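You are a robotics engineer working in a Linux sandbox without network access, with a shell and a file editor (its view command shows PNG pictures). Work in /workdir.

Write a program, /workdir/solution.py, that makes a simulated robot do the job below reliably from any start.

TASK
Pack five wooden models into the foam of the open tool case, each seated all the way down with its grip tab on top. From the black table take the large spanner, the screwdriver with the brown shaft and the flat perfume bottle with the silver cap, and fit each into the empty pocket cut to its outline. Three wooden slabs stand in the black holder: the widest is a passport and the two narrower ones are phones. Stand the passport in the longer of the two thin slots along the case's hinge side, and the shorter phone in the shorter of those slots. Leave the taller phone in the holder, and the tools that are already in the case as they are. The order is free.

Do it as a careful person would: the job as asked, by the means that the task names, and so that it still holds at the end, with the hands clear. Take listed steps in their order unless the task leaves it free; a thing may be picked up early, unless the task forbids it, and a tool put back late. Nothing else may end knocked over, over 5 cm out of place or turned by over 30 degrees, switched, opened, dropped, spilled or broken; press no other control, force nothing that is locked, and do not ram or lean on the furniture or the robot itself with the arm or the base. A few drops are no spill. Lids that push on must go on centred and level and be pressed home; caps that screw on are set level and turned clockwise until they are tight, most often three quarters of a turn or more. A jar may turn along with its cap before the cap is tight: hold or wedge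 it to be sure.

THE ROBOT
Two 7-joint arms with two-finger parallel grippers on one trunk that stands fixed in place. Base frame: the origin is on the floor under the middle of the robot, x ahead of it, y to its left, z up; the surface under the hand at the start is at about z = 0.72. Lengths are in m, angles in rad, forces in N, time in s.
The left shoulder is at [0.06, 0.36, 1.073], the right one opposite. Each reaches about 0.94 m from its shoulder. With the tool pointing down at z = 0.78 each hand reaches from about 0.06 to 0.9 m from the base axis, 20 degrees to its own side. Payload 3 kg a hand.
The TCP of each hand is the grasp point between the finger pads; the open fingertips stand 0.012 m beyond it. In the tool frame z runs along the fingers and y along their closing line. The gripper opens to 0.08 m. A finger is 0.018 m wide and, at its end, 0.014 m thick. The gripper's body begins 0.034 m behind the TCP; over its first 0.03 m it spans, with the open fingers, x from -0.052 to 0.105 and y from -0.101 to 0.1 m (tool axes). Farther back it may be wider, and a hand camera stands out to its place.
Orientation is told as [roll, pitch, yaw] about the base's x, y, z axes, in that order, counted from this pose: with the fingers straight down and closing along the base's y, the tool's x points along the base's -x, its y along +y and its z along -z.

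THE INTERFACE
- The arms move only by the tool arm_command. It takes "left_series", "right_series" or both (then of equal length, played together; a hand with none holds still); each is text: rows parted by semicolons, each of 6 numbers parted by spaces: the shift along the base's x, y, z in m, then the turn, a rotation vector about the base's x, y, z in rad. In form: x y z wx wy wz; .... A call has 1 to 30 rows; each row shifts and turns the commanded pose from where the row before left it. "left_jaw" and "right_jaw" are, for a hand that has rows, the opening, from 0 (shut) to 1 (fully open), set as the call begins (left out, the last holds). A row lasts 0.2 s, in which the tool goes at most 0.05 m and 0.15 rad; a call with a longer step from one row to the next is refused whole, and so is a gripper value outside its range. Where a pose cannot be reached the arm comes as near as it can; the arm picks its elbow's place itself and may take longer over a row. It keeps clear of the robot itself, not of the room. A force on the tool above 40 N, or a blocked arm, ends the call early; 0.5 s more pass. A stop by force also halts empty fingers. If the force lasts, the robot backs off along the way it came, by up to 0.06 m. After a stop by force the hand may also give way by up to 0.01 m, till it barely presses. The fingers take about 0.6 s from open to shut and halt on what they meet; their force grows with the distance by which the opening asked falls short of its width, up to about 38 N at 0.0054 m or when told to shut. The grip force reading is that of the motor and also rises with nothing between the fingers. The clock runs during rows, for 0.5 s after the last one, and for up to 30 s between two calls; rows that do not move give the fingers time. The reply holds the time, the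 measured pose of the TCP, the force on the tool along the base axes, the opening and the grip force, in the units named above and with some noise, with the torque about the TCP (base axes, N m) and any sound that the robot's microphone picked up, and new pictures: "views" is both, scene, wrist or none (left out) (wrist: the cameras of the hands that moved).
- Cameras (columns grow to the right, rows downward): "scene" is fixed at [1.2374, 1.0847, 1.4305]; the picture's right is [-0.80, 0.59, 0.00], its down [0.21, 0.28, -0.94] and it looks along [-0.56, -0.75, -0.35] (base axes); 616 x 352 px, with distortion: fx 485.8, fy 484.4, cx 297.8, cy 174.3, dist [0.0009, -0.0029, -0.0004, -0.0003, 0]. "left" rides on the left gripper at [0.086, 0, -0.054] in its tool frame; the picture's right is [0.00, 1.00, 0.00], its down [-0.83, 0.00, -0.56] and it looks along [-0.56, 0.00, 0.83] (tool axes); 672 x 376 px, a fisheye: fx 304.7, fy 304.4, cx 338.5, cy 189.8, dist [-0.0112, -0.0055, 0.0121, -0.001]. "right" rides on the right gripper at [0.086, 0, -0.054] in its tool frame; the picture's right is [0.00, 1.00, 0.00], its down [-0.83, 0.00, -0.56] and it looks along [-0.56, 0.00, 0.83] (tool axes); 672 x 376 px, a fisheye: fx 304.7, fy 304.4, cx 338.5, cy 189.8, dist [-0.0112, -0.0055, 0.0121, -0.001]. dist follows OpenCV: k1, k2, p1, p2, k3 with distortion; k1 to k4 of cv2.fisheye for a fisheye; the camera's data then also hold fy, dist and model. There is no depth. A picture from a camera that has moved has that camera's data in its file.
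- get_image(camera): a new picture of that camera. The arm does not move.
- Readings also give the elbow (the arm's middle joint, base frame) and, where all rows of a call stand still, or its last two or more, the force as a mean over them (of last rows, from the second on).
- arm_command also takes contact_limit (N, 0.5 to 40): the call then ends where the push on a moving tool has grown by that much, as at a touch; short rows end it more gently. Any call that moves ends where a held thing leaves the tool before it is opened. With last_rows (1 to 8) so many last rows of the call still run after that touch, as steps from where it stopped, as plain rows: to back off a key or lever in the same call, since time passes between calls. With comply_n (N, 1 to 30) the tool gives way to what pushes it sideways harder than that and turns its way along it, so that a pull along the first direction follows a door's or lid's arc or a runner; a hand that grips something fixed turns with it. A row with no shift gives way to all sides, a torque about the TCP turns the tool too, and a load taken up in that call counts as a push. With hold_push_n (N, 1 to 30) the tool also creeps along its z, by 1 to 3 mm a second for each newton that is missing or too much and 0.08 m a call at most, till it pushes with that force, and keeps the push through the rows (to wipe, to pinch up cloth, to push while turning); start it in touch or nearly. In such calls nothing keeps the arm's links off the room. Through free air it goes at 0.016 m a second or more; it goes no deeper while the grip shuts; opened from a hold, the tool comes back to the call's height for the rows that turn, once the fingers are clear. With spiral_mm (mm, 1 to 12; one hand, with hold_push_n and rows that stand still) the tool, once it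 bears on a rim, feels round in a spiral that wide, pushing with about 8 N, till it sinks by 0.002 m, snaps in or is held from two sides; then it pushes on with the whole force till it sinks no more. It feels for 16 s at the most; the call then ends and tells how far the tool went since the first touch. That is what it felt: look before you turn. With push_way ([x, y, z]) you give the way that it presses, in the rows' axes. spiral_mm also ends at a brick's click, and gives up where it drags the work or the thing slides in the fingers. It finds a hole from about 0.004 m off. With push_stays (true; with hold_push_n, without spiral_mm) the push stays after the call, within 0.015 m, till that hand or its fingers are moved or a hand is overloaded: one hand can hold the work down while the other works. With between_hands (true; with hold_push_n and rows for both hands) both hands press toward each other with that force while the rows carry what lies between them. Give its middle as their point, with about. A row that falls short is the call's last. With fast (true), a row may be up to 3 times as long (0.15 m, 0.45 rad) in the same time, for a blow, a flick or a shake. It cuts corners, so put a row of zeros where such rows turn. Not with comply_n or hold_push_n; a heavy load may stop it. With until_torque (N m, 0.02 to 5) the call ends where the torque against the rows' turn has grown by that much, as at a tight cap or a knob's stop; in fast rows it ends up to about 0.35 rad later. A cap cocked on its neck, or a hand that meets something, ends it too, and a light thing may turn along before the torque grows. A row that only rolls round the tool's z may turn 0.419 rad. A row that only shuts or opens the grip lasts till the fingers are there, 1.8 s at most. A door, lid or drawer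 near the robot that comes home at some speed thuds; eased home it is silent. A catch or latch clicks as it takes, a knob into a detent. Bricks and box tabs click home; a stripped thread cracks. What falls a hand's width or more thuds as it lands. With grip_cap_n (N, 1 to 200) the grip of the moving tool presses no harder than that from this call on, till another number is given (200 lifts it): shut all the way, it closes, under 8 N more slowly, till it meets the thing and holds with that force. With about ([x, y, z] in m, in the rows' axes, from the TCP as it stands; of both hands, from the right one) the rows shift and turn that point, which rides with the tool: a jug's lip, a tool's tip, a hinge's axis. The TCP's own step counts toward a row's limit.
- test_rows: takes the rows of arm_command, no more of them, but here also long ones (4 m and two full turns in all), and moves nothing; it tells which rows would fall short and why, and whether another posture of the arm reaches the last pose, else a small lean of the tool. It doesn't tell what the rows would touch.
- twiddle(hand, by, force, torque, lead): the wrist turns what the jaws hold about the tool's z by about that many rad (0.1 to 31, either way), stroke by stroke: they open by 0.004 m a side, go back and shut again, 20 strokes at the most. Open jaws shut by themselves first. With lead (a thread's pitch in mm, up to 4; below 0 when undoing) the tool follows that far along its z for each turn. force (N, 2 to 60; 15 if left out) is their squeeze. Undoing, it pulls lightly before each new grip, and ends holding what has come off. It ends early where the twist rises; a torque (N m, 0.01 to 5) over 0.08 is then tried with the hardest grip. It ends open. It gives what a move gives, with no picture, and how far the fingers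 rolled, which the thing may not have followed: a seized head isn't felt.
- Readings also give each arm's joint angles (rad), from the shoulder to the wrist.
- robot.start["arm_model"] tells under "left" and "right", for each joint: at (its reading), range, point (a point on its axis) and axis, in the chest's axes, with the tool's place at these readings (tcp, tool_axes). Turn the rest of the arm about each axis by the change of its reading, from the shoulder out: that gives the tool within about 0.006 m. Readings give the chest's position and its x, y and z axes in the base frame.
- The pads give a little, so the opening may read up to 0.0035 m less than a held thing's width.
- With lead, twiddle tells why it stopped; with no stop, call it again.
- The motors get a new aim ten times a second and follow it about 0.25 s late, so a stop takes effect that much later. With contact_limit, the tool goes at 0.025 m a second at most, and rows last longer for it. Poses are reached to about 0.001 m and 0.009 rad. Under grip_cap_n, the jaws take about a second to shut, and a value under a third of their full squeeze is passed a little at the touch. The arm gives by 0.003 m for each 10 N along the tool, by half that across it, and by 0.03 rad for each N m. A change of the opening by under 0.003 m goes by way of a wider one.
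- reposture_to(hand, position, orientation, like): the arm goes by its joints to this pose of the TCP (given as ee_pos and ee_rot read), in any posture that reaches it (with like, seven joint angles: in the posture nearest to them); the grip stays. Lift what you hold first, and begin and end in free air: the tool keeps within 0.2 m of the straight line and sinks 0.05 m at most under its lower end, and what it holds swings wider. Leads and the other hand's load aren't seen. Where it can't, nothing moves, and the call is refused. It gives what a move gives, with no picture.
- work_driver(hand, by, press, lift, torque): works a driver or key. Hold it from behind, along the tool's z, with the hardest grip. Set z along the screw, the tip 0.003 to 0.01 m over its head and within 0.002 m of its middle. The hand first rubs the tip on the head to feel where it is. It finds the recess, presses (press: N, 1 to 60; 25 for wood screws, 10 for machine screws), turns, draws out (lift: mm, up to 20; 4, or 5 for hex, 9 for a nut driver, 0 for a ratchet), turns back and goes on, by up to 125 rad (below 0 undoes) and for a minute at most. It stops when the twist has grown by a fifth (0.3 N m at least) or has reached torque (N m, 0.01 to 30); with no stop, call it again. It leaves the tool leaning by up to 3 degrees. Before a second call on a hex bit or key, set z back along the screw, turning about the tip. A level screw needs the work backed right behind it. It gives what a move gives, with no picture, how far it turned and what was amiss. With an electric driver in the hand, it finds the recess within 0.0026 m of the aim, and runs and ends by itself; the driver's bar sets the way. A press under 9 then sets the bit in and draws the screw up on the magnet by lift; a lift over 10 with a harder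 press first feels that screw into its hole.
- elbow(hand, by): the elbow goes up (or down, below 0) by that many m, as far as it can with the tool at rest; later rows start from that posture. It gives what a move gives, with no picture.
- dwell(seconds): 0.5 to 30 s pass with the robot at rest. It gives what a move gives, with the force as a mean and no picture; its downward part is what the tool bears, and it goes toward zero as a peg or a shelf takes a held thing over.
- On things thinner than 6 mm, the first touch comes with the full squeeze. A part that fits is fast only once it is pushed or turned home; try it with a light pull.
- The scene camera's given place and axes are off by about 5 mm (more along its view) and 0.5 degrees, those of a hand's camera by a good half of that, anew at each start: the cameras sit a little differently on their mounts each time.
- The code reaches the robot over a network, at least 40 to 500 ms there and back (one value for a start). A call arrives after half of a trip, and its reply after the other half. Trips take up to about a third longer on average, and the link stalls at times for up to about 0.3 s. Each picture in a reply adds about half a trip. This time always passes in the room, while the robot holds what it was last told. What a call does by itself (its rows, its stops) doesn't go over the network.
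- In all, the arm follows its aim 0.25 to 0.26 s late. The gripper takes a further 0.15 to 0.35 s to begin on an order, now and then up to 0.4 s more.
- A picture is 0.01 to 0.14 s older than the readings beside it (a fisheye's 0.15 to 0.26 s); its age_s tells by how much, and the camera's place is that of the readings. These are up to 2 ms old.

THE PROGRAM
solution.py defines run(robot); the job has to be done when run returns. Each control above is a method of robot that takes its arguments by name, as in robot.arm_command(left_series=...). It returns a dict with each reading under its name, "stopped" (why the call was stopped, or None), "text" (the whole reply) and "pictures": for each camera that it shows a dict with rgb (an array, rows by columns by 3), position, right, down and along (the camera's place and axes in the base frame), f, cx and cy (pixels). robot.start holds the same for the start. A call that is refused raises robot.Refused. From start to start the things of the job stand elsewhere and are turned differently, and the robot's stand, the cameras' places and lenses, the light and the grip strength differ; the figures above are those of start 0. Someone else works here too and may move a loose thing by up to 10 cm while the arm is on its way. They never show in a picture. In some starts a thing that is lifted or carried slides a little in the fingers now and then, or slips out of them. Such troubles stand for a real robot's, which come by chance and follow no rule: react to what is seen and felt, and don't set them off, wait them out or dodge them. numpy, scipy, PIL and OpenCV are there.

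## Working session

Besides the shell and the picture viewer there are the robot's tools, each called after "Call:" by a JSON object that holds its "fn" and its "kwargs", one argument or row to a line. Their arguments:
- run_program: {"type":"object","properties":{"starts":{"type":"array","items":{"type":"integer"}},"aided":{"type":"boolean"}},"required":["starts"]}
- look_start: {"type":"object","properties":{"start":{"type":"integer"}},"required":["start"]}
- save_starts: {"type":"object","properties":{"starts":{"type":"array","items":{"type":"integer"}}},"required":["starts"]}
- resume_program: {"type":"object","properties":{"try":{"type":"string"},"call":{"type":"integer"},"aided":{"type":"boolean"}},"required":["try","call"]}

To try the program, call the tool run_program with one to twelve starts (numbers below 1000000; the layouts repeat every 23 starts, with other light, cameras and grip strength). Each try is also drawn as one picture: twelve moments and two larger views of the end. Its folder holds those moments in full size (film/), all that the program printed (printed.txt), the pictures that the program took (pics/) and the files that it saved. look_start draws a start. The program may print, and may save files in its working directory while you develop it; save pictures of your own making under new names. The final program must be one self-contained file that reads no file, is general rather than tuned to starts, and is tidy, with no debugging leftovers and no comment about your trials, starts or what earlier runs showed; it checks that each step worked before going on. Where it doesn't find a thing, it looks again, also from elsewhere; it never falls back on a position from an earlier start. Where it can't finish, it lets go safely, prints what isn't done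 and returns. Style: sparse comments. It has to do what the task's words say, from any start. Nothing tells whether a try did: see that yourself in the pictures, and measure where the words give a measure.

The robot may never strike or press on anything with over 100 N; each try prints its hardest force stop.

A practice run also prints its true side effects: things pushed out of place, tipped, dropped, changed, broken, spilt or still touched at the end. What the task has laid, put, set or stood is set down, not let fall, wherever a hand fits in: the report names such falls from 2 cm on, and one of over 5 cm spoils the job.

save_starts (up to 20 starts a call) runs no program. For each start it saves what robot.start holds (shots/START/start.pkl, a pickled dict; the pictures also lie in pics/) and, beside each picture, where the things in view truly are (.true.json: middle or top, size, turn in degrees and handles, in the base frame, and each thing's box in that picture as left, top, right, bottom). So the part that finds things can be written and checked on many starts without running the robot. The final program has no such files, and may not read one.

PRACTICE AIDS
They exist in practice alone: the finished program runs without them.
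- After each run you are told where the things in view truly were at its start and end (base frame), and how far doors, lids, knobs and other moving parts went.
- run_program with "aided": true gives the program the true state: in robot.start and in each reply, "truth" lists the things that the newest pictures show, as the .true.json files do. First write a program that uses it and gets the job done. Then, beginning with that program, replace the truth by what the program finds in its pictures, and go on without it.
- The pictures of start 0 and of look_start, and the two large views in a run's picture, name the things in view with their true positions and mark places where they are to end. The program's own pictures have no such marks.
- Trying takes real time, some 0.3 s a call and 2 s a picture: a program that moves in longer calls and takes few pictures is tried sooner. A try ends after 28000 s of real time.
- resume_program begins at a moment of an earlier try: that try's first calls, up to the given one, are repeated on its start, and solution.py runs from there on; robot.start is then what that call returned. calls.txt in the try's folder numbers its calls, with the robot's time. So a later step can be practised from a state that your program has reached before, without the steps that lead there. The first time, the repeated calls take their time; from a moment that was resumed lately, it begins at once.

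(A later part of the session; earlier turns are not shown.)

```bash
cd /workdir && cat src/f_job.py
```

```text
# ---------------------------------------------------------------- the job

HOVER = 0.06
LEVEL = (8, 8, 0.3, 0.2, 0.2, 5)
LEANING = (8, 8, 0.3, 2, 0.3, 5)
Plan = collections.namedtuple('Plan', 'arm hold width opening target')


class Job:
    def __init__(self, robot):
        self.left, self.right = self.arms = Arm(robot, 'left'), Arm(robot, 'right')
        self.tall_phone = slab('tall phone', 72, 10, 177, 7, 41.2)
        self.passport = slab('passport', 92, 12, 147, 0, 46.4, placed(-198.2, -151.5, -86))
        self.phone = slab('short phone', 72, 10, 149, 7, 41.2, placed(-91.9, -150.9, -111))
        self.spanner, self.screwdriver, self.bottle = spanner(), screwdriver(), bottle()
        self.models = [self.tall_phone, self.passport, self.phone, self.spanner, self.screwdriver, self.bottle]
        self.case = None
        self.holder = self.idle_arm = Boxes()
        self.vacated = []
        self.packed = set()

    # ---- what is in the way

    def furniture(self):
        return (CASE + GLASS).at(self.case) + self.holder

    def things(self, without=None):
        return sum((m.bulk.at(m.pose) for m in self.models if m.pose is not None and m is not without), Boxes())

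    def obstacles(self, without=None):
        """While a model is missing, this takes in all that could stand on the table."""
        missing = any(model.pose is None for model in self.models)
        return TABLE.grown(0.2 * Z * missing) + self.furniture() + self.things(without) + self.idle_arm

    def screens(self, without=None):
        """What hides things from a camera; the top of the foam is left open."""
        sunk = Boxes(CASE.frames[:1], CASE.halves[:1] - 5 * MM) + Boxes(CASE.frames[1:], CASE.halves[1:])
        return sunk.at(self.case) + self.holder + self.things(without).grown(2 * MM)

    # ---- going and looking

    def travel(self, arm, goal):
        found = arm.kinematics.route(arm.joints, arm.tool, goal, arm.opening, self.obstacles())
        if found:
            arm.move(found[0][1:])
        return bool(found)

    def activate(self, arm):
        other = self.left if arm is self.right else self.right
        self.idle_arm = other.kinematics.boxes(other.joints)

    def go_to(self, arm, goal):
        self.activate(arm)
        if norm(difference(arm.tool, goal)) > 0.02 and not self.travel(arm, goal):
            raise Setback(f'the {arm.side} arm has no way out')

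    def make_room(self, arm):
        other = self.left if arm is self.right else self.right
        self.go_to(other, other.parking)
        self.activate(arm)

    def look_at(self, arm, target, distance, yaw):
        """A view of the target from about this distance and yaw, or None."""
        options = np.array(list(itertools.product((1, 1.2, 1.45), (0, -20, 20, -45, 45), range(-30, 31, 10))))
        tools = facing((yaw + options[:, 1]) * DEG, options[:, 2] * DEG)
        sight = tools[:, :3, :3] @ unit(LENS_AXES @ (0, -0.12, 1))
        eyes = target - sight * distance * options[:, :1]
        tools[:, :3, 3] = eyes - tools[:, :3, :3] @ LENS_PLACE
        joints, play = arm.kinematics.posture(tools)
        obstacles, screens = self.obstacles(), self.screens()
        room = np.minimum(arm.kinematics.room(joints, obstacles), hand_room(tools, arm.opening, obstacles + TRUNK, fine=False))
        cost = 2 * options[:, 0] + abs(options[:, 1]) / 40 + 4 * sight[:, 2]
        able = [k for k in np.argsort(cost) if play[k] > 0.2 and room[k] > 0.025
                and not screens.hide(eyes[k], (target + 0.06 * unit(eyes[k] - target))[None])[0]]
        for k in able[:4]:
            if self.travel(arm, tools[k]):
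                return arm.look()

    def views_of(self, arm, target, *wishes):
        self.make_room(arm)
        views = [self.look_at(arm, np.asarray(target, float), distance, arm.outward * yaw) for distance, yaw in wishes]
        return [view for view in views if view]

    # ---- finding

    def find_the_case(self):
        self.case = find_case([arm.view() for arm in self.arms])
        for arm, yaw in itertools.product(self.arms, (-0.4, 0.8, -0.4)):
            if self.case is None:
                arm.move([arm.tool @ turn(Z, yaw)], angle=0.06)
                self.case = find_case([arm.look()])
        if self.case is None:
            raise Setback('the case is not in sight')

    def calibrate(self, arm):
        """Fits the case and the camera's mount to views of the foam from several sides."""
        middle = carry(self.case, np.array([(-0.17, 0.03 if arm is self.left else -0.06, 0)]))[0]
        views = self.views_of(arm, middle, (0.3, 0), (0.18, -10), (0.2, -70), (0.2, -130), (0.2, 50))
        for _ in range(2):
            fit = Fit(views, FOAM, self.case, (20, 20, 0.3, 0.02, 0.02, 3), screens=self.things(), calibrate=True,
                      reaches=(12, 8, 5, 3, 2, 2)) if len(views) > 1 else None
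            if fit and fit.match > 0.4:
                self.case = arm.case = fit.pose
                colours = np.concatenate([view.sample(view.rgb, carry(self.case, FOAM.edges[:, :3])) for view in views])
                arm.camera.blue_gain = np.median(colours[:, 0] / (colours[:, 2] + 0.1))
                return
            arm.camera.mount = Camera().mount
            views += self.views_of(arm, middle, (0.26, -40), (0.26, 20))
            found = find_case(views) if views else None
            self.case = self.case if found is None else found
        raise Setback(f'the {arm.side} camera cannot make out the foam')

    def refine(self, model, views, guess, slack=None, **options):
        slack = slack or (LEANING if model.slab else LEVEL)
        return Fit(views, model, guess, slack, **{'pivot': guess, 'screens': self.screens(model), **options})

    def recognise(self, model, views, region):
        """Searches the views for the model and notes its pose; tells whether it was found."""
        rest = pose(Z * (HOLDER_FLOOR_Z if model.slab else TABLE_Z))
        others = self.things(model)
        fits = [self.refine(model, views, frame) for _, frame in candidates(model, views, self.screens(model), region, rest)
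                if np.mean(others.distance(carry(frame, model.points)) < 3 * MM) < 0.2]
        best = max(fits, key=lambda fit: fit.match * min(1, fit.count / 100), default=None)
        if best and best.match > 0.45:
            model.pose = best.pose
            return True
        return False

    def table_region(self):
        corners = carry(self.case, TABLE_TOP.skin(9))
        return corners[:, 0].min() - 0.1, origin(self.case)[0] - 0.05, corners[:, 1].min(), corners[:, 1].max()

    def survey(self):
        """Looks over the table in front of the case until every model is found."""
        def spot(y):
            return carry(self.case, np.array([(-0.5, y, TABLE_Z + 0.03 - FOAM_Z)]))[0]

        views = []
        for distance, yaws in ((0.42, (0, -70)), (0.38, (50, -120))):
            for arm, spots in ((self.right, (-0.12,)), (self.left, (0.14, 0.45))):
                if arm.case is None:
                    self.calibrate(arm)
                for y in spots:
                    views += self.views_of(arm, spot(y), *((distance, yaw) for yaw in yaws))
            for model in self.models:
                if model.pose is None and views:
                    self.recognise(model, views, self.table_region())
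            self.outline_holder()
            if all(model.pose is not None for model in self.models):
                return

    def outline_holder(self):
        slabs = [m for m in self.models if m.slab and m.pose is not None and abs(origin(m.pose)[2] - HOLDER_FLOOR_Z) < 0.01]
        if slabs:
            frame = pose(origin(slabs[0].pose) * (1, 1, 0) + TABLE_Z * Z, Z * heading(slabs[0].pose))
            feet = np.concatenate([carry(inverse(frame) @ m.pose, m.points[m.points[:, 2] < 0.05]) for m in slabs]) / MM
            low, high = feet.min(0) - (18, 22, 0), feet.max(0) + (18, 22, 0)
            self.holder = Boxes.spanning((low[0], high[0], low[1], high[1], 0, 79)).at(frame)

    # ---- choosing a grip

    def rise_from(self, frame):
        """How far a model must be lifted from this pose to be free of what it stands in."""
        z = origin(frame)[2]
        if self.in_case(frame):
            return FOAM_Z + 0.025 - z
        return TABLE_Z + 0.1 - z if self.holder.distance(origin(frame) + 0.01 * Z) < 0 else 0.03

    def in_case(self, frame):
        x, y, z = origin(inverse(self.case) @ frame)
        return abs(x) < 0.33 and abs(y) < 0.25 and z > -0.15

    def turned_too(self, model, frame):
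        return [frame, frame @ turn(Z, np.pi)] if model.slab else [frame]

    def free_places(self, model):
        """Where the model could be set down for a new grip, relative to the case."""
        if model.slab:
            return self.vacated if model is self.phone else []
        frames = np.array([placed(x, y, (TABLE_Z - FOAM_Z) / MM, yaw) for x, y, yaw in
                           itertools.product((-470, -530), range(80, 480, 60), range(0, 360, 30))])
        points = carry(frames, model.points)
        free = (self.furniture() + self.things(model)).distance(carry(self.case, points)).min(1) > 0.03
        free &= TABLE_TOP.distance(points).max(1) < -0.015
        return list(np.random.default_rng(0).permutation(frames[free])[:40])

    def plans(self, model):
        """Plans to bring the model to its seat, best first; then plans to bring it to where a better grip is possible."""
        grips, others = Grips(model), self.obstacles(without=model)

        def strains(frame, among):
            obstacles = others + model.bulk.at(frame)
            return np.array([grips.strain(arm.kinematics, frame, self.rise_from(frame), obstacles, chosen)
                             for arm, chosen in zip(self.arms, among)])

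        def ranked(options, count):
            flat = np.array([cost for _, cost in options])
            for k in np.argsort(flat, axis=None)[:count]:
                option, arm, grip = np.unravel_index(k, flat.shape)
                if flat[option, arm, grip] < np.inf:
                    yield Plan(self.arms[arm], grips.holds[grip], grips.widths[grip], grips.openings[grip], options[option][0])

        every = np.ones((2, len(grips.holds)), bool)
        stretch = [[norm(origin(model.pose) - arm.kinematics.points[0])] for arm in self.arms]
        pick = strains(model.pose, every) + grips.costs + 2 * np.array(stretch)
        seats = [(seat, strains(self.case @ seat, every)) for seat in self.turned_too(model, model.seat)]
        yield from ranked([(seat, pick + cost) for seat, cost in seats], 12)
        finish = np.min([cost for _, cost in seats], 0) + grips.costs
        useful = np.any([cost < min(np.sort(cost, axis=None)[40], 99) for cost in (pick, finish)], 0)
        stages = []
        for place in self.free_places(model):
            for stage in self.turned_too(model, place):
                cost = strains(self.case @ stage, useful)
                stages.append((stage, pick + cost + (cost + finish).min()))
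        if stages:
            yield from ranked(stages, 12)

    def way_in(self, arm, joints, start, grasp, opening):
        """The way to a grasp: a route through the air, then straight down."""
        obstacles = self.obstacles()
        for height in (HOVER, 0.13, 0.2):
            above = shifted(grasp, height * Z)
            route = arm.kinematics.route(joints, start, above, opening, obstacles, tries=2)
            there = arm.kinematics.line(route[1], [above, grasp], opening, obstacles) if route else None
            if there is not None:
                return route[0], there

    def way_out(self, arm, joints, model, frame, hold, opening, target):
        """The straight moves that free a held model, and the route from there to above its target."""
        grasp, goal = frame @ hold, target @ hold
        above = shifted(goal, self.rise_from(target) * Z)
        load, obstacles = carry(inverse(hold), model.points), self.obstacles(model)
        least = self.rise_from(frame)
        slides = [np.zeros(3)]
        if least < 0.031:
            slides += [length * turn(Z, k * np.pi / 4)[:3, 0] for length in (0.02, 0.05, 0.09) for k in range(8)]
        heights = [h for h in (FOAM_Z + 0.045 - origin(frame)[2], 0.13, 0.07) if h > least] + [least]
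        tries = 0
        for slide, height in itertools.product(slides, heights):
            moves = [shifted(grasp, offset) for offset in (0 * Z, 0.012 * Z, 0.012 * Z + slide, height * Z + slide)]
            swept = spread(moves[1:] if least < 0.031 else [shifted(grasp, least * Z), moves[-1]], 0.01, 1)
            if obstacles.distance(carry(swept, load)).min() < min(8 * MM, obstacles.distance(carry(swept[0], load)).min() - MM):
                continue
            free = arm.kinematics.line(joints, moves, opening, obstacles)
            if free is None:
                continue
            route = arm.kinematics.route(free, moves[-1], above, opening, obstacles, load, tries=2)
            if route and arm.kinematics.line(route[1], [above, goal], opening, obstacles) is not None:
                return moves[1:], route[0]
            tries += 1
            if tries > 3:
                return None

    def choose(self, model):
        self.idle_arm = Boxes()
        for plan in self.plans(model):
            arm = plan.arm
            way = self.way_in(arm, arm.ready_joints, arm.ready, model.pose @ plan.hold, plan.opening)
            if way and self.way_out(arm, way[1], model, model.pose, plan.hold, plan.opening, arm.case @ plan.target):
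                return plan
        raise Setback(f'no grip serves to move the {model.name}')

    # ---- picking and placing

    def grasp(self, model, plan):
        arm = plan.arm
        self.make_room(arm)
        self.go_to(arm, arm.ready)
        arm.straighten()
        arm.open(plan.opening)
        way = self.way_in(arm, arm.joints, arm.tool, model.pose @ plan.hold, plan.opening)
        if not way:
            raise Setback(f'there is no way to the {model.name}')
        arm.move([*way[0][1:], shifted(model.pose @ plan.hold, HOVER * Z)])
        fit = self.refine(model, [arm.look()], model.pose, reaches=(14, 8, 5, 3, 2, 2))
        if fit.match < 0.45:
            model.pose = None
            raise Setback(f'the {model.name} is no longer where it was')
        model.pose = fit.pose
        grasp = model.pose @ plan.hold
        above = shifted(grasp, HOVER * Z)
        if arm.kinematics.line(arm.joints, [arm.tool, above, grasp], plan.opening, self.obstacles()) is None:
            raise Setback(f'the way to the {model.name} is not free')
        arm.move([above, shifted(grasp, 0.025 * Z)], 0.015)
        arm.align(shifted(grasp, 0.025 * Z))
        if arm.feel(grasp, 0.005, 5):
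            arm.move([above], 0.015)
            raise Setback(f'the hand touched something on its way to the {model.name}')
        arm.align(grasp)
        arm.open(0)
        if abs(arm.width + 1.5 * MM - plan.width) > 3.2 * MM:
            arm.open(plan.opening)
            arm.move([above], 0.015)
            raise Setback(f'the fingers missed the tab of the {model.name}')

    def in_hand(self, model, plan, hold, view):
        """Where the hand is on the model, from a view of the model in it."""
        slack = (3, 0.7, 3, 0.7, 4, 0.7) if plan.width < 0.02 else (2, 0.7, 3, 1.5, 4, 3)
        fit = self.refine(model, [view], view.tool @ inverse(hold), slack, pivot=view.tool, reaches=(14, 8, 5, 3, 2, 2))
        model.pose = fit.pose
        return inverse(fit.pose) @ view.tool

    def transfer(self, model):
        plan = self.choose(model)
        arm = plan.arm
        self.grasp(model, plan)
        if model is self.passport and not self.in_case(model.pose):
            self.vacated = [inverse(self.case) @ model.pose]
        hold = self.in_hand(model, plan, plan.hold, arm.look())
        ways = self.way_out(arm, arm.joints, model, model.pose, hold, plan.opening, arm.case @ plan.target)
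        if not ways:
            arm.open(plan.opening)
            arm.move([shifted(arm.tool, HOVER * Z)], 0.015)
            raise Setback(f'the {model.name} cannot be carried in this grip')
        for move in ways[0]:
            arm.move([move], 0.015)
        arm.move(ways[1][1:])
        for lift in (self.rise_from(arm.case @ plan.target) - 0.02, None):
            view = arm.look()
            hold = self.in_hand(model, plan, hold, view)
            fit = Fit([view], FOAM, arm.case, (1, 1, 0.1, 0.01, 0.01, 0.2), screens=self.things().grown(4 * MM), reaches=(5, 3, 2, 2))
            if fit.match > 0.4 and fit.count > 60:
                self.case = arm.case = fit.pose
            goal = arm.case @ plan.target @ hold
            entry = shifted(goal, (self.rise_from(arm.case @ plan.target) - 0.02) * Z)
            arm.move([entry], 0.01, 0.04)
            arm.align(entry)
        touched = arm.feel(shifted(goal, 4 * MM * Z), 0.004, 6) or arm.feel(shifted(goal, -4 * MM * Z), 0.001, 4)
        print(model.name, 'touched', touched, 'height', (origin(arm.tool) - origin(goal))[2] / MM)
        hold = self.in_hand(model, plan, hold, arm.look())
        arm.open(plan.opening)
        arm.move([shifted(arm.tool, 0.04 * Z)], 0.015)
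        fit = self.refine(model, [arm.look()], arm.case @ plan.target, (3, 3, 3, 2, 2, 2))
        model.pose = fit.pose
        if np.allclose(origin(plan.target), origin(model.seat)):
            self.packed.add(model)

    def run(self):
        self.find_the_case()
        self.survey()
        for _ in range(3):
            for model in (self.bottle, self.passport, self.phone, self.screwdriver, self.spanner):
                try:
                    for _ in range(3):
                        if model not in self.packed:
                            if model.pose is None:
                                self.survey()
                            self.transfer(model)
                except Setback as setback:
                    print(setback)
        for arm in self.arms:
            self.go_to(arm, arm.parking)


def run(robot):
    Job(robot).run()
```

```bash
cd /workdir && cat dev/aid.py dev/lib.py dev/plan_test.py dev/build.py dev/ba2.py dev/ba3.py dev/t13.py dev/t14.py; ls runs; ls runs/006_start0 | head -30
```

```text
# ---- development logging
import pickle, time, traceback
NAMES={'large spanner':'large wooden spanner','screwdriver':'wooden screwdriver','perfume bottle':'wooden perfume bottle','passport':'wooden passport','short phone':'small wooden phone','tall phone':'large wooden phone'}
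def show(T): return '(%.1f %.1f %.1f|%.1f %.1f %.1f)'%(*origin(T)*1e3,*Rotation.from_matrix(T[:3,:3]).as_euler('xyz')/DEG)
class Spy:
    def __init__(s,robot): s.r=robot; s.start=robot.start; s.Refused=robot.Refused; s.log=[robot.start]; s.n=0; s.last=robot.start; s.fits=[]
    def __getattr__(s,name):
        def call(**k):
            r=getattr(s.r,name)(**k); s.n+=1; s.last=r
            if r.get('pictures'): s.log.append(r); r['call']=s.n
            if r.get('stopped') and 'contact_limit' not in k: print('   STOP',s.n,r['stopped'][:200])
            if 'sound' in r['text'].lower() or 'heard' in r['text'].lower(): print('   SOUND',s.n,[l for l in r['text'].split('\n') if 'sound' in l.lower() or 'heard' in l.lower()])
            if name!='arm_command': print('   call',s.n,name)
            return r
        return call
_refine=Job.refine
def refine(self,model,views,guess,slack=None,**o):
    f=_refine(self,model,views,guess,slack,**o); sp=self.left.robot
    t=[x for x in sp.last.get('truth',{'things':[]}) if isinstance(x,dict) and x.get('name')==NAMES[model.name]]
    c=carry(f.pose,np.array([[0,0,model.height/2]]))[0]
    tr='true-est %s yaw %s tilt %s'%(np.round((np.array(t[0]['centre'])-c)*1e3,1),t[0].get('yaw'),t[0].get('tilt')) if t and len(views)==1 else ''
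    if len(views)==1 or f.match>.4: print('  fit',sp.n,model.name[-8:],len(views),show(f.pose),'m %.2f n %d'%(f.match,f.count),'moved',np.round(difference(guess,f.pose)*([1e3]*3+[1/DEG]*3),1),tr)
    sp.fits.append((model.name,[id(v.picture) for v in views],guess,f.pose))
    return f
Job.refine=refine
_choose=Job.choose
def choose(self,m):
    p=_choose(self,m)
    print('PLAN',self.left.robot.n,m.name,'%s %s yaw %.0f tilt %.0f'%(p.arm.side,'ENDS' if p.width>.02 else 'side',(heading(p.hold[:,1:])/DEG-90)%360,np.arcsin(p.hold[2,0])/DEG),show(p.target),'t',self.left.robot.last['clock'])
    return p
Job.choose=choose
_cal=Job.calibrate
def calibrate(self,arm):
    _cal(self,arm); print('CAL',arm.side,show(arm.case),np.round(origin(inverse(Camera().mount)@arm.camera.mount)*1e3,1),np.round(rotvec(arm.camera.mount)*1e3,1),round(float(arm.camera.blue_gain),3))
Job.calibrate=calibrate
_open=Arm.open
def open_(self,o):
    _open(self,o)
    if o==0: print('   shut',self.robot.n,self.width,self.reply[self.side+'_finger_force'],self.reply[self.side+'_force'])
Arm.open=open_
_feel=Arm.feel
def feel(self,goal,step,force):
    r=_feel(self,goal,step,force); print('   feel',self.robot.n,r,np.round(difference(goal,self.tool)*([1e3]*3+[1/DEG]*3),1),self.reply[self.side+'_force']); return r
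Arm.feel=feel
_run=run
def run(robot):
    spy=Spy(robot); t=time.process_time()
    try: _run(spy)
    except Exception: print(traceback.format_exc())
    print('calls',spy.n,'pictures',len(spy.log),'cpu',round(time.process_time()-t),'clock',spy.last['clock'])
    ids={id(p):(k,h) for k,r in enumerate(spy.log) for h,p in r['pictures'].items()}
    pickle.dump(spy.log,open('log.pkl','wb')); pickle.dump([(n,[ids[i] for i in v],g,p) for n,v,g,p in spy.fits],open('fits.pkl','wb'))
import glob,pickle,json,time,sys
for f in sorted(glob.glob('/workdir/src/*.py')): exec(compile(open(f).read(),f,'exec'))
np.set_printoptions(suppress=True,linewidth=170,precision=2)
sys.path.insert(0,'/workdir/dev')
from vis0 import stack,save,truth,offset
def toolpose(r,h):
    T=pose(r[h+'_ee_pos']); T[:3,:3]=Rotation.from_euler('xyz',r[h+'_ee_rot']).as_matrix()@np.diag([-1.,1,-1]); return T
def loadviews(run):
    cams={h:Camera() for h in('left','right')}; out=[]
    for r in pickle.load(open(run+'/log.pkl','rb')):
        for h in r['pictures']:
            if h!='scene':
                v=View(r['pictures'][h],toolpose(r,h),r[h+'_width'],cams[h]); v.h=h; out.append(v)
    return cams,out
def draw(v,shape,T,k=2,screens=Boxes(),reach=2,im=None):
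    if im is None: im=cv2.resize(v.picture['rgb'],None,fx=k,fy=k,interpolation=cv2.INTER_CUBIC)
    i,f,s,p,g=measure_edges(v,shape,T,screens,reach)
    for u,a,b in zip((v.project(p)+.5)*k-.5,f,s):
        cv2.circle(im,tuple(np.round(u*8).astype(int)),6,(0,255,0) if abs(a)<1 and b>1.5 else (255,0,0),-1,cv2.LINE_AA,3)
    return im
def start(s): return pickle.load(open(f'/workdir/shots/{s}/start.pkl','rb'))
def show(T): return '(%.1f %.1f %.1f | %.2f %.2f %.2f)'%(*origin(T)*1e3,*Rotation.from_matrix(T[:3,:3]).as_euler('xyz')/DEG)
def models():
    class R: pass
    r=R(); r.start=start(0); return {m.name:m for m in Job(r).models}
def loadrun(run):
    import re
    run=glob.glob(f'/workdir/runs/{run}*')[0]
    L=pickle.load(open(run+'/log.pkl','rb')); F=pickle.load(open(run+'/fits.pkl','rb'))
    cams={h:Camera() for h in('left','right')}; cases={}
    for l in open(run+'/printed.txt'):
        m=re.match(r'CAL (\w+) \((.*)\|(.*)\) \[(.*)\] \[(.*)\] (.*)',l)
        if m:
            v=[np.array(x.split(),float) for x in m.groups()[1:]]; c=cams[m[1]]; c.mount=c.mount@pose(v[2]*MM,v[3]*MM); c.blue_gain=v[4][0]; cases[m[1]]=pose(v[0]*MM,v[1]*DEG)
    V={}
    for k,r in enumerate(L):
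        for h in r['pictures']:
            if h!='scene': v=V[k,h]=View(r['pictures'][h],toolpose(r,h),r[h+'_width'],cams[h]); v.h=h; v.call=r.get('call',0); v.reply=r
    return cams,cases,V,[(n,[V[i] for i in ids],g,p) for n,ids,g,p in F]
def crop(v,shape,T,k=2,w=500,h=376,**o):
    im=np.pad(draw(v,shape,T,k,**o),((h,h),(w,w),(0,0))); p=v.project(carry(T,shape.edges[:,:3])); p=p[v.shows(carry(T,shape.edges[:,:3]))]
    u=((p.min(0)+p.max(0))/2*k).astype(int)+(w,h); im=np.ascontiguousarray(im[u[1]-h//2:u[1]+h//2,u[0]-w//2:u[0]+w//2]); cv2.putText(im,str(getattr(v,'call','')),(4,16),0,.6,(255,255,0)); return im
from lib import *
import lib
class R: pass
def fake_move(self,poses,step=.03,angle=.12):
    way=spread([self.tool,*poses],.02,.08); tr,pl=self.kinematics.follow(self.joints,way[None])
    if pl.min()<0: print('   LIMIT',pl.min())
    self.joints=tr[0,-1]; self.tool=way[-1]
Arm.move=fake_move
Arm.look=lambda s: 1
def setup(s):
    r=R(); r.start=start(s); j=Job(r); th=truth(s); o=offset(s)
    j.case=pose(np.array([.913,-.077,.929])+o)
    for a in j.arms: a.case=j.case
    return j,th,o
def put(j,th,o):
    for m,n in ((j.spanner,'large wooden spanner'),(j.screwdriver,'wooden screwdriver')):
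        m.pose=pose((*th[n]['centre'][:2],.72),Z*th[n]['yaw']*DEG)
    j.bottle.pose=pose(np.array([.349,.058,.72])+o,Z*-91.6*DEG)
    for m,p in ((j.passport,(.408,-.113)),(j.phone,(.408,-.256)),(j.tall_phone,(.436,-.256))): m.pose=pose(np.array([*p,.744])+o,Z*90*DEG)
    j.outline_holder()
def describe(plan,m):
    z=plan.hold[:3,2]; return '%s %s yaw %.0f tilt %.0f at %s -> %s'%(plan.arm.side,'ENDS' if plan.width>.02 else 'side',(heading(plan.hold[:,1:])/DEG-90)%360,np.arcsin(plan.hold[2,0])/DEG,np.round((origin(plan.hold)-Z*m.height)*1e3),'seat' if np.allclose(origin(plan.target),origin(m.seat)) else 'STAGE '+show(plan.target))
if __name__=='__main__':
  for s in map(int,sys.argv[1:]):
    j,th,o=setup(s); print('== start',s,o*1e3); t=time.time()
    put(j,th,o)
    for m in (j.bottle,j.passport,j.phone,j.screwdriver,j.spanner):
        for k in range(3):
            t=time.time()
            try: plan=j.choose(m)
            except Setback as e: print('  FAIL',e,round(time.time()-t,1)); break
            a=plan.arm; j.make_room(a); j.go_to(a,a.ready); a.joints=a.ready_joints; way=j.way_in(a,a.joints,a.tool,m.pose@plan.hold,plan.opening)[0]
            if m is j.passport: j.vacated=[inverse(j.case)@m.pose]
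            a.opening=plan.opening; a.move([*way[1:],m.pose@plan.hold]); q0=a.joints
            w=j.way_out(a,a.joints,m,m.pose,plan.hold,plan.opening,a.case@plan.target)
            if not w: print('  FAIL way out'); break
            a.move([*w[0],*w[1][1:],a.case@plan.target@plan.hold]); ex=origin(w[0][-1])-origin(m.pose@plan.hold); m.pose=a.case@plan.target; q1=a.joints
            a.move([shifted(a.tool,.04*Z)])
            print('  ',m.name[-8:],describe(plan,m),'exit',np.round(ex*1e3),'q3,4: %.2f %.2f'%(q1[2],q1[3]),'%.2f %.2f'%(q0[2],q0[3]),round(time.time()-t,1),flush=True)
            if np.allclose(origin(plan.target),origin(m.seat)): j.packed.add(m); break
import glob,sys
src=''.join(open(f).read() for f in sorted(glob.glob('/workdir/src/*.py')))
if len(sys.argv)>1: src+='\n\n'+''.join(open('/workdir/dev/'+f+'.py').read() for f in sys.argv[1:])
open('/workdir/solution.py','w').write(src)
from fitshapes import *
import copy
def joint(groups,make,P,free,iters=6,rigid=(1,1,1,0,0,1),cal=True,reaches=(4,3,2,2,2,2,2,2),verbose=True):
    """groups: list of dict(views,pose,screens); shape params P; sample count changes handled via signed distance"""
    keys=[(k,i) for k in P for i in range(len(P[k])) if free(k,i)]
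    cams=list({id(v.camera):v.camera for g in groups for v in g['views']}.values())
    bias=np.zeros(len(cams)); P0=copy.deepcopy(P)
    from scipy.spatial import cKDTree
    for it in range(iters):
        S=make(P); D=[]
        for k,i in keys:
            Q=copy.deepcopy(P); Q[k][i]+=.02; S2=make(Q)
            f=lambda e: np.c_[e[:,:3],e[:,3:12]*.004]
            j=cKDTree(f(S2.edges)).query(f(S.edges))[1]; d=S2.edges[j,:3]-S.edges[:,:3]; t=unit(S.edges[:,3:6]+S2.edges[j,3:6])
            d=(d-t*dot(d,t)[:,None])/.02; d[norm(d)>.2]=0
            D.append(np.clip(d,-.003,.003))
        D=np.array(D).reshape(len(keys),len(S.edges),3); n=len(keys)+6*len(groups)+7*len(cams); J=[];F=[];W=[];ids=[]
        for gi,g in enumerate(groups):
            for v in g['views']:
                idx,f,s,p,gr=measure_edges(v,S,g['pose'],g.get('screens',Boxes()),reaches[it]); ci=[c is v.camera for c in cams].index(True)
                j=np.zeros((len(idx),n)); j[:,:len(keys)]=np.einsum('kni,ni->nk',D[:,idx],gr@g['pose'][:3,:3])
                o=len(keys)+6*gi; j[:,o:o+6]=twist_rows(g['pose'],p,gr)*g.get('rigid',rigid)
                o=len(keys)+6*len(groups)+7*ci; j[:,o:o+6]=-twist_rows(v.frame,p,gr)*cal; j[:,o+6]=1
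                J.append(j);F.append(f-bias[ci]);W.append(np.clip((s-1)/4,0,1)); ids.append(np.full(len(f),len(ids)))
        J=np.concatenate(J);F=np.concatenate(F);W=np.concatenate(W);ids=np.concatenate(ids)
        pr=np.r_[np.full(len(keys),1/3.**2),np.full(6*len(groups),1/.05**2),np.tile([1/.01**2]*6+[1/.2**2],len(cams))]
        x=np.zeros(n)
        for sc in (1,.7,.5,.4):
            w=W/(1+((F-J@x)/sc)**2); H=J.T@(J*w[:,None])+np.diag(pr); x=np.linalg.solve(H,J.T@(w*F))
        for (k,i),d in zip(keys,x): P[k][i]+=d
        for gi,g in enumerate(groups): d=x[len(keys)+6*gi:][:6]; g['pose']=g['pose']@pose(d[:3],d[3:])
        for ci,c in enumerate(cams): d=x[len(keys)+6*len(groups)+7*ci:][:7]; c.mount=c.mount@pose(d[:3],d[3:6]); bias[ci]+=d[6]
        r=F-J@x
    if verbose:
        print('median',np.median(abs(r)),'bias',bias,'per view',np.array([np.median(abs(r[ids==i])) for i in np.unique(ids)]))
        for g in groups: print(origin(g['pose'])*1e3,rotvec(g['pose'])/DEG)
        for c in cams: print((inverse(Camera().mount)@c.mount)[:3,3]*1e3,rotvec(c.mount)*1e3)
        for k in P: print(k,np.array(P[k]))
    return P
if __name__=='__main__':
    G=[];C={}
    cams,vs=loadviews('../runs/005_start3'); C['005']=cams
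    F=foam(FOAM0)
    for h,sl in (('left',slice(0,12)),('right',slice(21,35))):
        f=Fit(vs[sl],F,pose((.863,-.077,.929)),(20,20,3,.01,.01,2),calibrate=True); G.append(dict(views=vs[sl],pose=f.pose))
    cams,vs=loadviews('../runs/004_start0'); C['004']=cams
    for h,idx in (('left',(0,1,4)),('right',(-3,-2,-1))):
        W=[vs[i] for i in idx]; f=Fit(W,F,pose((.913,-.077,.929)),(20,20,1,.01,.01,2),calibrate=True); G.append(dict(views=W,pose=f.pose))
    P=joint(G[:2],foam,copy.deepcopy(FOAM0),lambda k,i:k!='rim' and (k,i) not in (('dr',0),('sp',3)))
    joint(G[2:],foam,P,lambda k,i:False,rigid=(1,1,0,0,0,1),verbose=False)
    pickle.dump((P,C),open('foam.pkl','wb'))
from ba2 import *
from vis0 import stack,save
def tab(x0,x1,y0,y1,z0,z1): return prism(rounded(x0,x1,y0,y1),z0,z1,ends=(1,))
def spanner(P):
    o=P['o']; t=P['t']; h=P['h']
    hexa=np.array([(o[0]+h[0]*np.cos(a),h[0]*np.sin(a)) for a in -np.arange(6)*60*DEG])
    return Shape([prism(spanner_outline(*o),0,h[1]),prism(hexa,0,h[1],ends=(1,)),tab(*t[:4],h[1],t[4])],Boxes.spanning((-82,82,-15,15,0,15),(*t[:4],15,t[4])).grown(-.001))
def driver(P):
    b=P['b']; t=P['t']; c=P['c']; l=P['l']; F=pose((0,0,c[3]*MM))@ALONG_X
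    return Shape([prism(rounded(b[0],b[1],-b[2],b[2]),0,b[3]),tab(*t[:4],b[3],t[4]),prism(arc(0,0,c[0]),-5,c[2],F,taper=c[1]/c[0],ends=()),
       prism(rounded(84,l[0],-l[1],l[1]),l[2]-3,l[2],ends=(1,))[:]],Boxes.spanning((b[0],b[1],-b[2],b[2],0,b[3]),(*t[:4],b[3],t[4])).grown(-.001))
def bottle(P):
    b=P['b']; t=P['t']; c=P['c']; n=P['n']; F=pose((0,c[4]*MM,c[3]*MM))@ALONG_X
    return Shape([prism(rounded(b[0],b[1],-b[2],b[2],b[3]),0,b[4]),tab(*t[:4],b[4],t[4]),prism(arc(0,0,n[0]),b[1],n[1],F,ends=(1,)),prism(arc(0,0,c[0]),c[1],c[2],F,kind=METAL,ends=(1,))],
      Boxes.spanning((b[0],b[1],-b[2],b[2],0,b[4]),(*t[:4],b[4],t[4])).grown(-.001))
def slab(P):
    b=P['b']; t=P['t']
    return Shape([prism(rounded(-b[0],b[0],0,b[2],b[3]),-b[1],b[1],UPRIGHT),tab(*t[:4],b[2],t[4])],Boxes.spanning((-b[0],b[0],-b[1],b[1],0,b[2]),(*t[:4],b[2],t[4])).grown(-.001))
PS=dict(spanner=(spanner,dict(o=[-98.5,32,99.5,33.5,15,13.7,84.5,92.3],h=[15.6,15],t=[-28,28,-4,4,37]),(.432,.201,.72),-77),
 driver=(driver,dict(b=[-108.5,-6,20,31],t=[-91,-37,-4,4,53],c=[13,10,76,15.5],l=[108.5,7.5,17]),(.296,.229,.72),-84),
 bottle=(bottle,dict(b=[-41.5,19.5,47,6,26],t=[-35,13,-3,5,48],c=[12,26,45,12,0],n=[10,25]),(.299,.058,.72),-91),
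 passport=(slab,dict(b=[46,6,125,0],t=[-24,24,-4,4,147]),(.358,-.113,.744),-90),
 phone=(slab,dict(b=[36,5,127,9],t=[-21.5,21.5,-4,4,149]),(.358,-.256,.744),-90),
 tall=(slab,dict(b=[36,5,155,9],t=[-21.5,21.5,-4,4,177]),(.386,-.256,.744),-90))
if __name__=='__main__':
    P,C=pickle.load(open('foam.pkl','rb'))
    cams,vs=loadviews('../runs/005_start3')
    for h in cams: cams[h].mount=C['005'][h].mount
    for h,v in (('left',vs[4]),('right',vs[24])):
        c=v.sample(v.rgb,np.random.rand(500,3)*[.2,.2,0]+[.62,-.15,.929]); print(np.median(c,0)); cams[h].blue_gain=np.median(c[:,0]/c[:,2])
    holder=Boxes.spanning((-40,40,-129.5,129.5,0,79)).at(pose((.37,-.18,.72)))
    T={n:pose(p,(0,0,y*DEG)) for n,(m,Q,p,y) in PS.items()}; ims=[]
    for n,(m,Q,p,y) in PS.items():
        scr=holder
        for k in PS:
            if k!=n: scr=scr+PS[k][0](PS[k][1]).solid.at(T[k]).grown(.003)
        G=[]
        for W in (vs[12:21],vs[35:]):
            W=[v for v in W if norm(origin(v.frame)-p)<.42 and v.shows(np.array([p])+[0,0,.02 if m is not slab else .13])[0]]
            if len(W)<2: continue
            f=Fit(W,m(Q),T[n],(10,10,.1,.01,.01,3),screens=scr); G.append(dict(views=W,pose=f.pose,screens=scr))
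        print('==',n,[len(g['views']) for g in G])
        fixed={'spanner':[('o',0)],'driver':[('b',0)],'bottle':[('b',0)],'passport':[('b',3)]}.get(n,[])
        joint(G,m,Q,lambda k,i:(k,i) not in fixed,rigid=(1,1,0,0,0,1) if m is not slab else (1,1,0,1,1,1),cal=False)
        for v in (G[0]['views'][1],G[0]['views'][-2]) if m is not slab else (G[-1]['views'][0],G[-1]['views'][3]):
            g=G[0] if m is not slab else G[-1]
            im=np.pad(draw(v,m(Q),g['pose'],3,scr),((300,300),(300,300),(0,0))); u=(v.project(carry(g['pose'],m(Q).edges[:,:3]).mean(0))*3).astype(int)+300
            ims.append(im[u[1]-220:u[1]+220,u[0]-240:u[0]+240])
    save('../pics/m.png',stack(ims,4))
from lib import *
cams,cases,V,F=loadrun(sys.argv[1]); M=models(); ims=[]
for c in map(int,sys.argv[2:]):
    for n,vs,g,p in F:
        if len(vs)==1 and vs[0].call==c: ims.append(crop(vs[0],M[n],p,2,500,600)); break
save('../pics/m.png',stack(ims,4))
from lib import *
from vis0 import grid
cams,cases,V,F=loadrun('006'); M=models(); ims=[]
def rect(v,T,z,x0,x1,hy,res=.0001):
    xs=np.arange(x0,x1,res); ys=np.arange(hy,-hy,-res); P=np.stack(np.broadcast_arrays(xs[None],ys[:,None],z),-1)
    return grid(lookup(v.picture['rgb'],v.project(carry(T,P))),x0,hy,res,.005)
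for n,vs,g,p in F:
    if len(vs)==1 and vs[0].call in(126,156): ims.append(rect(vs[0],p,.031,-.115,.0,.026))
save('../pics/m.png',stack(ims,1))
002_start1
004_start0
005_start3
006_start0
calls.txt
film
film.png
fits.pkl
log.pkl
pics
printed.txt
solution.py
```

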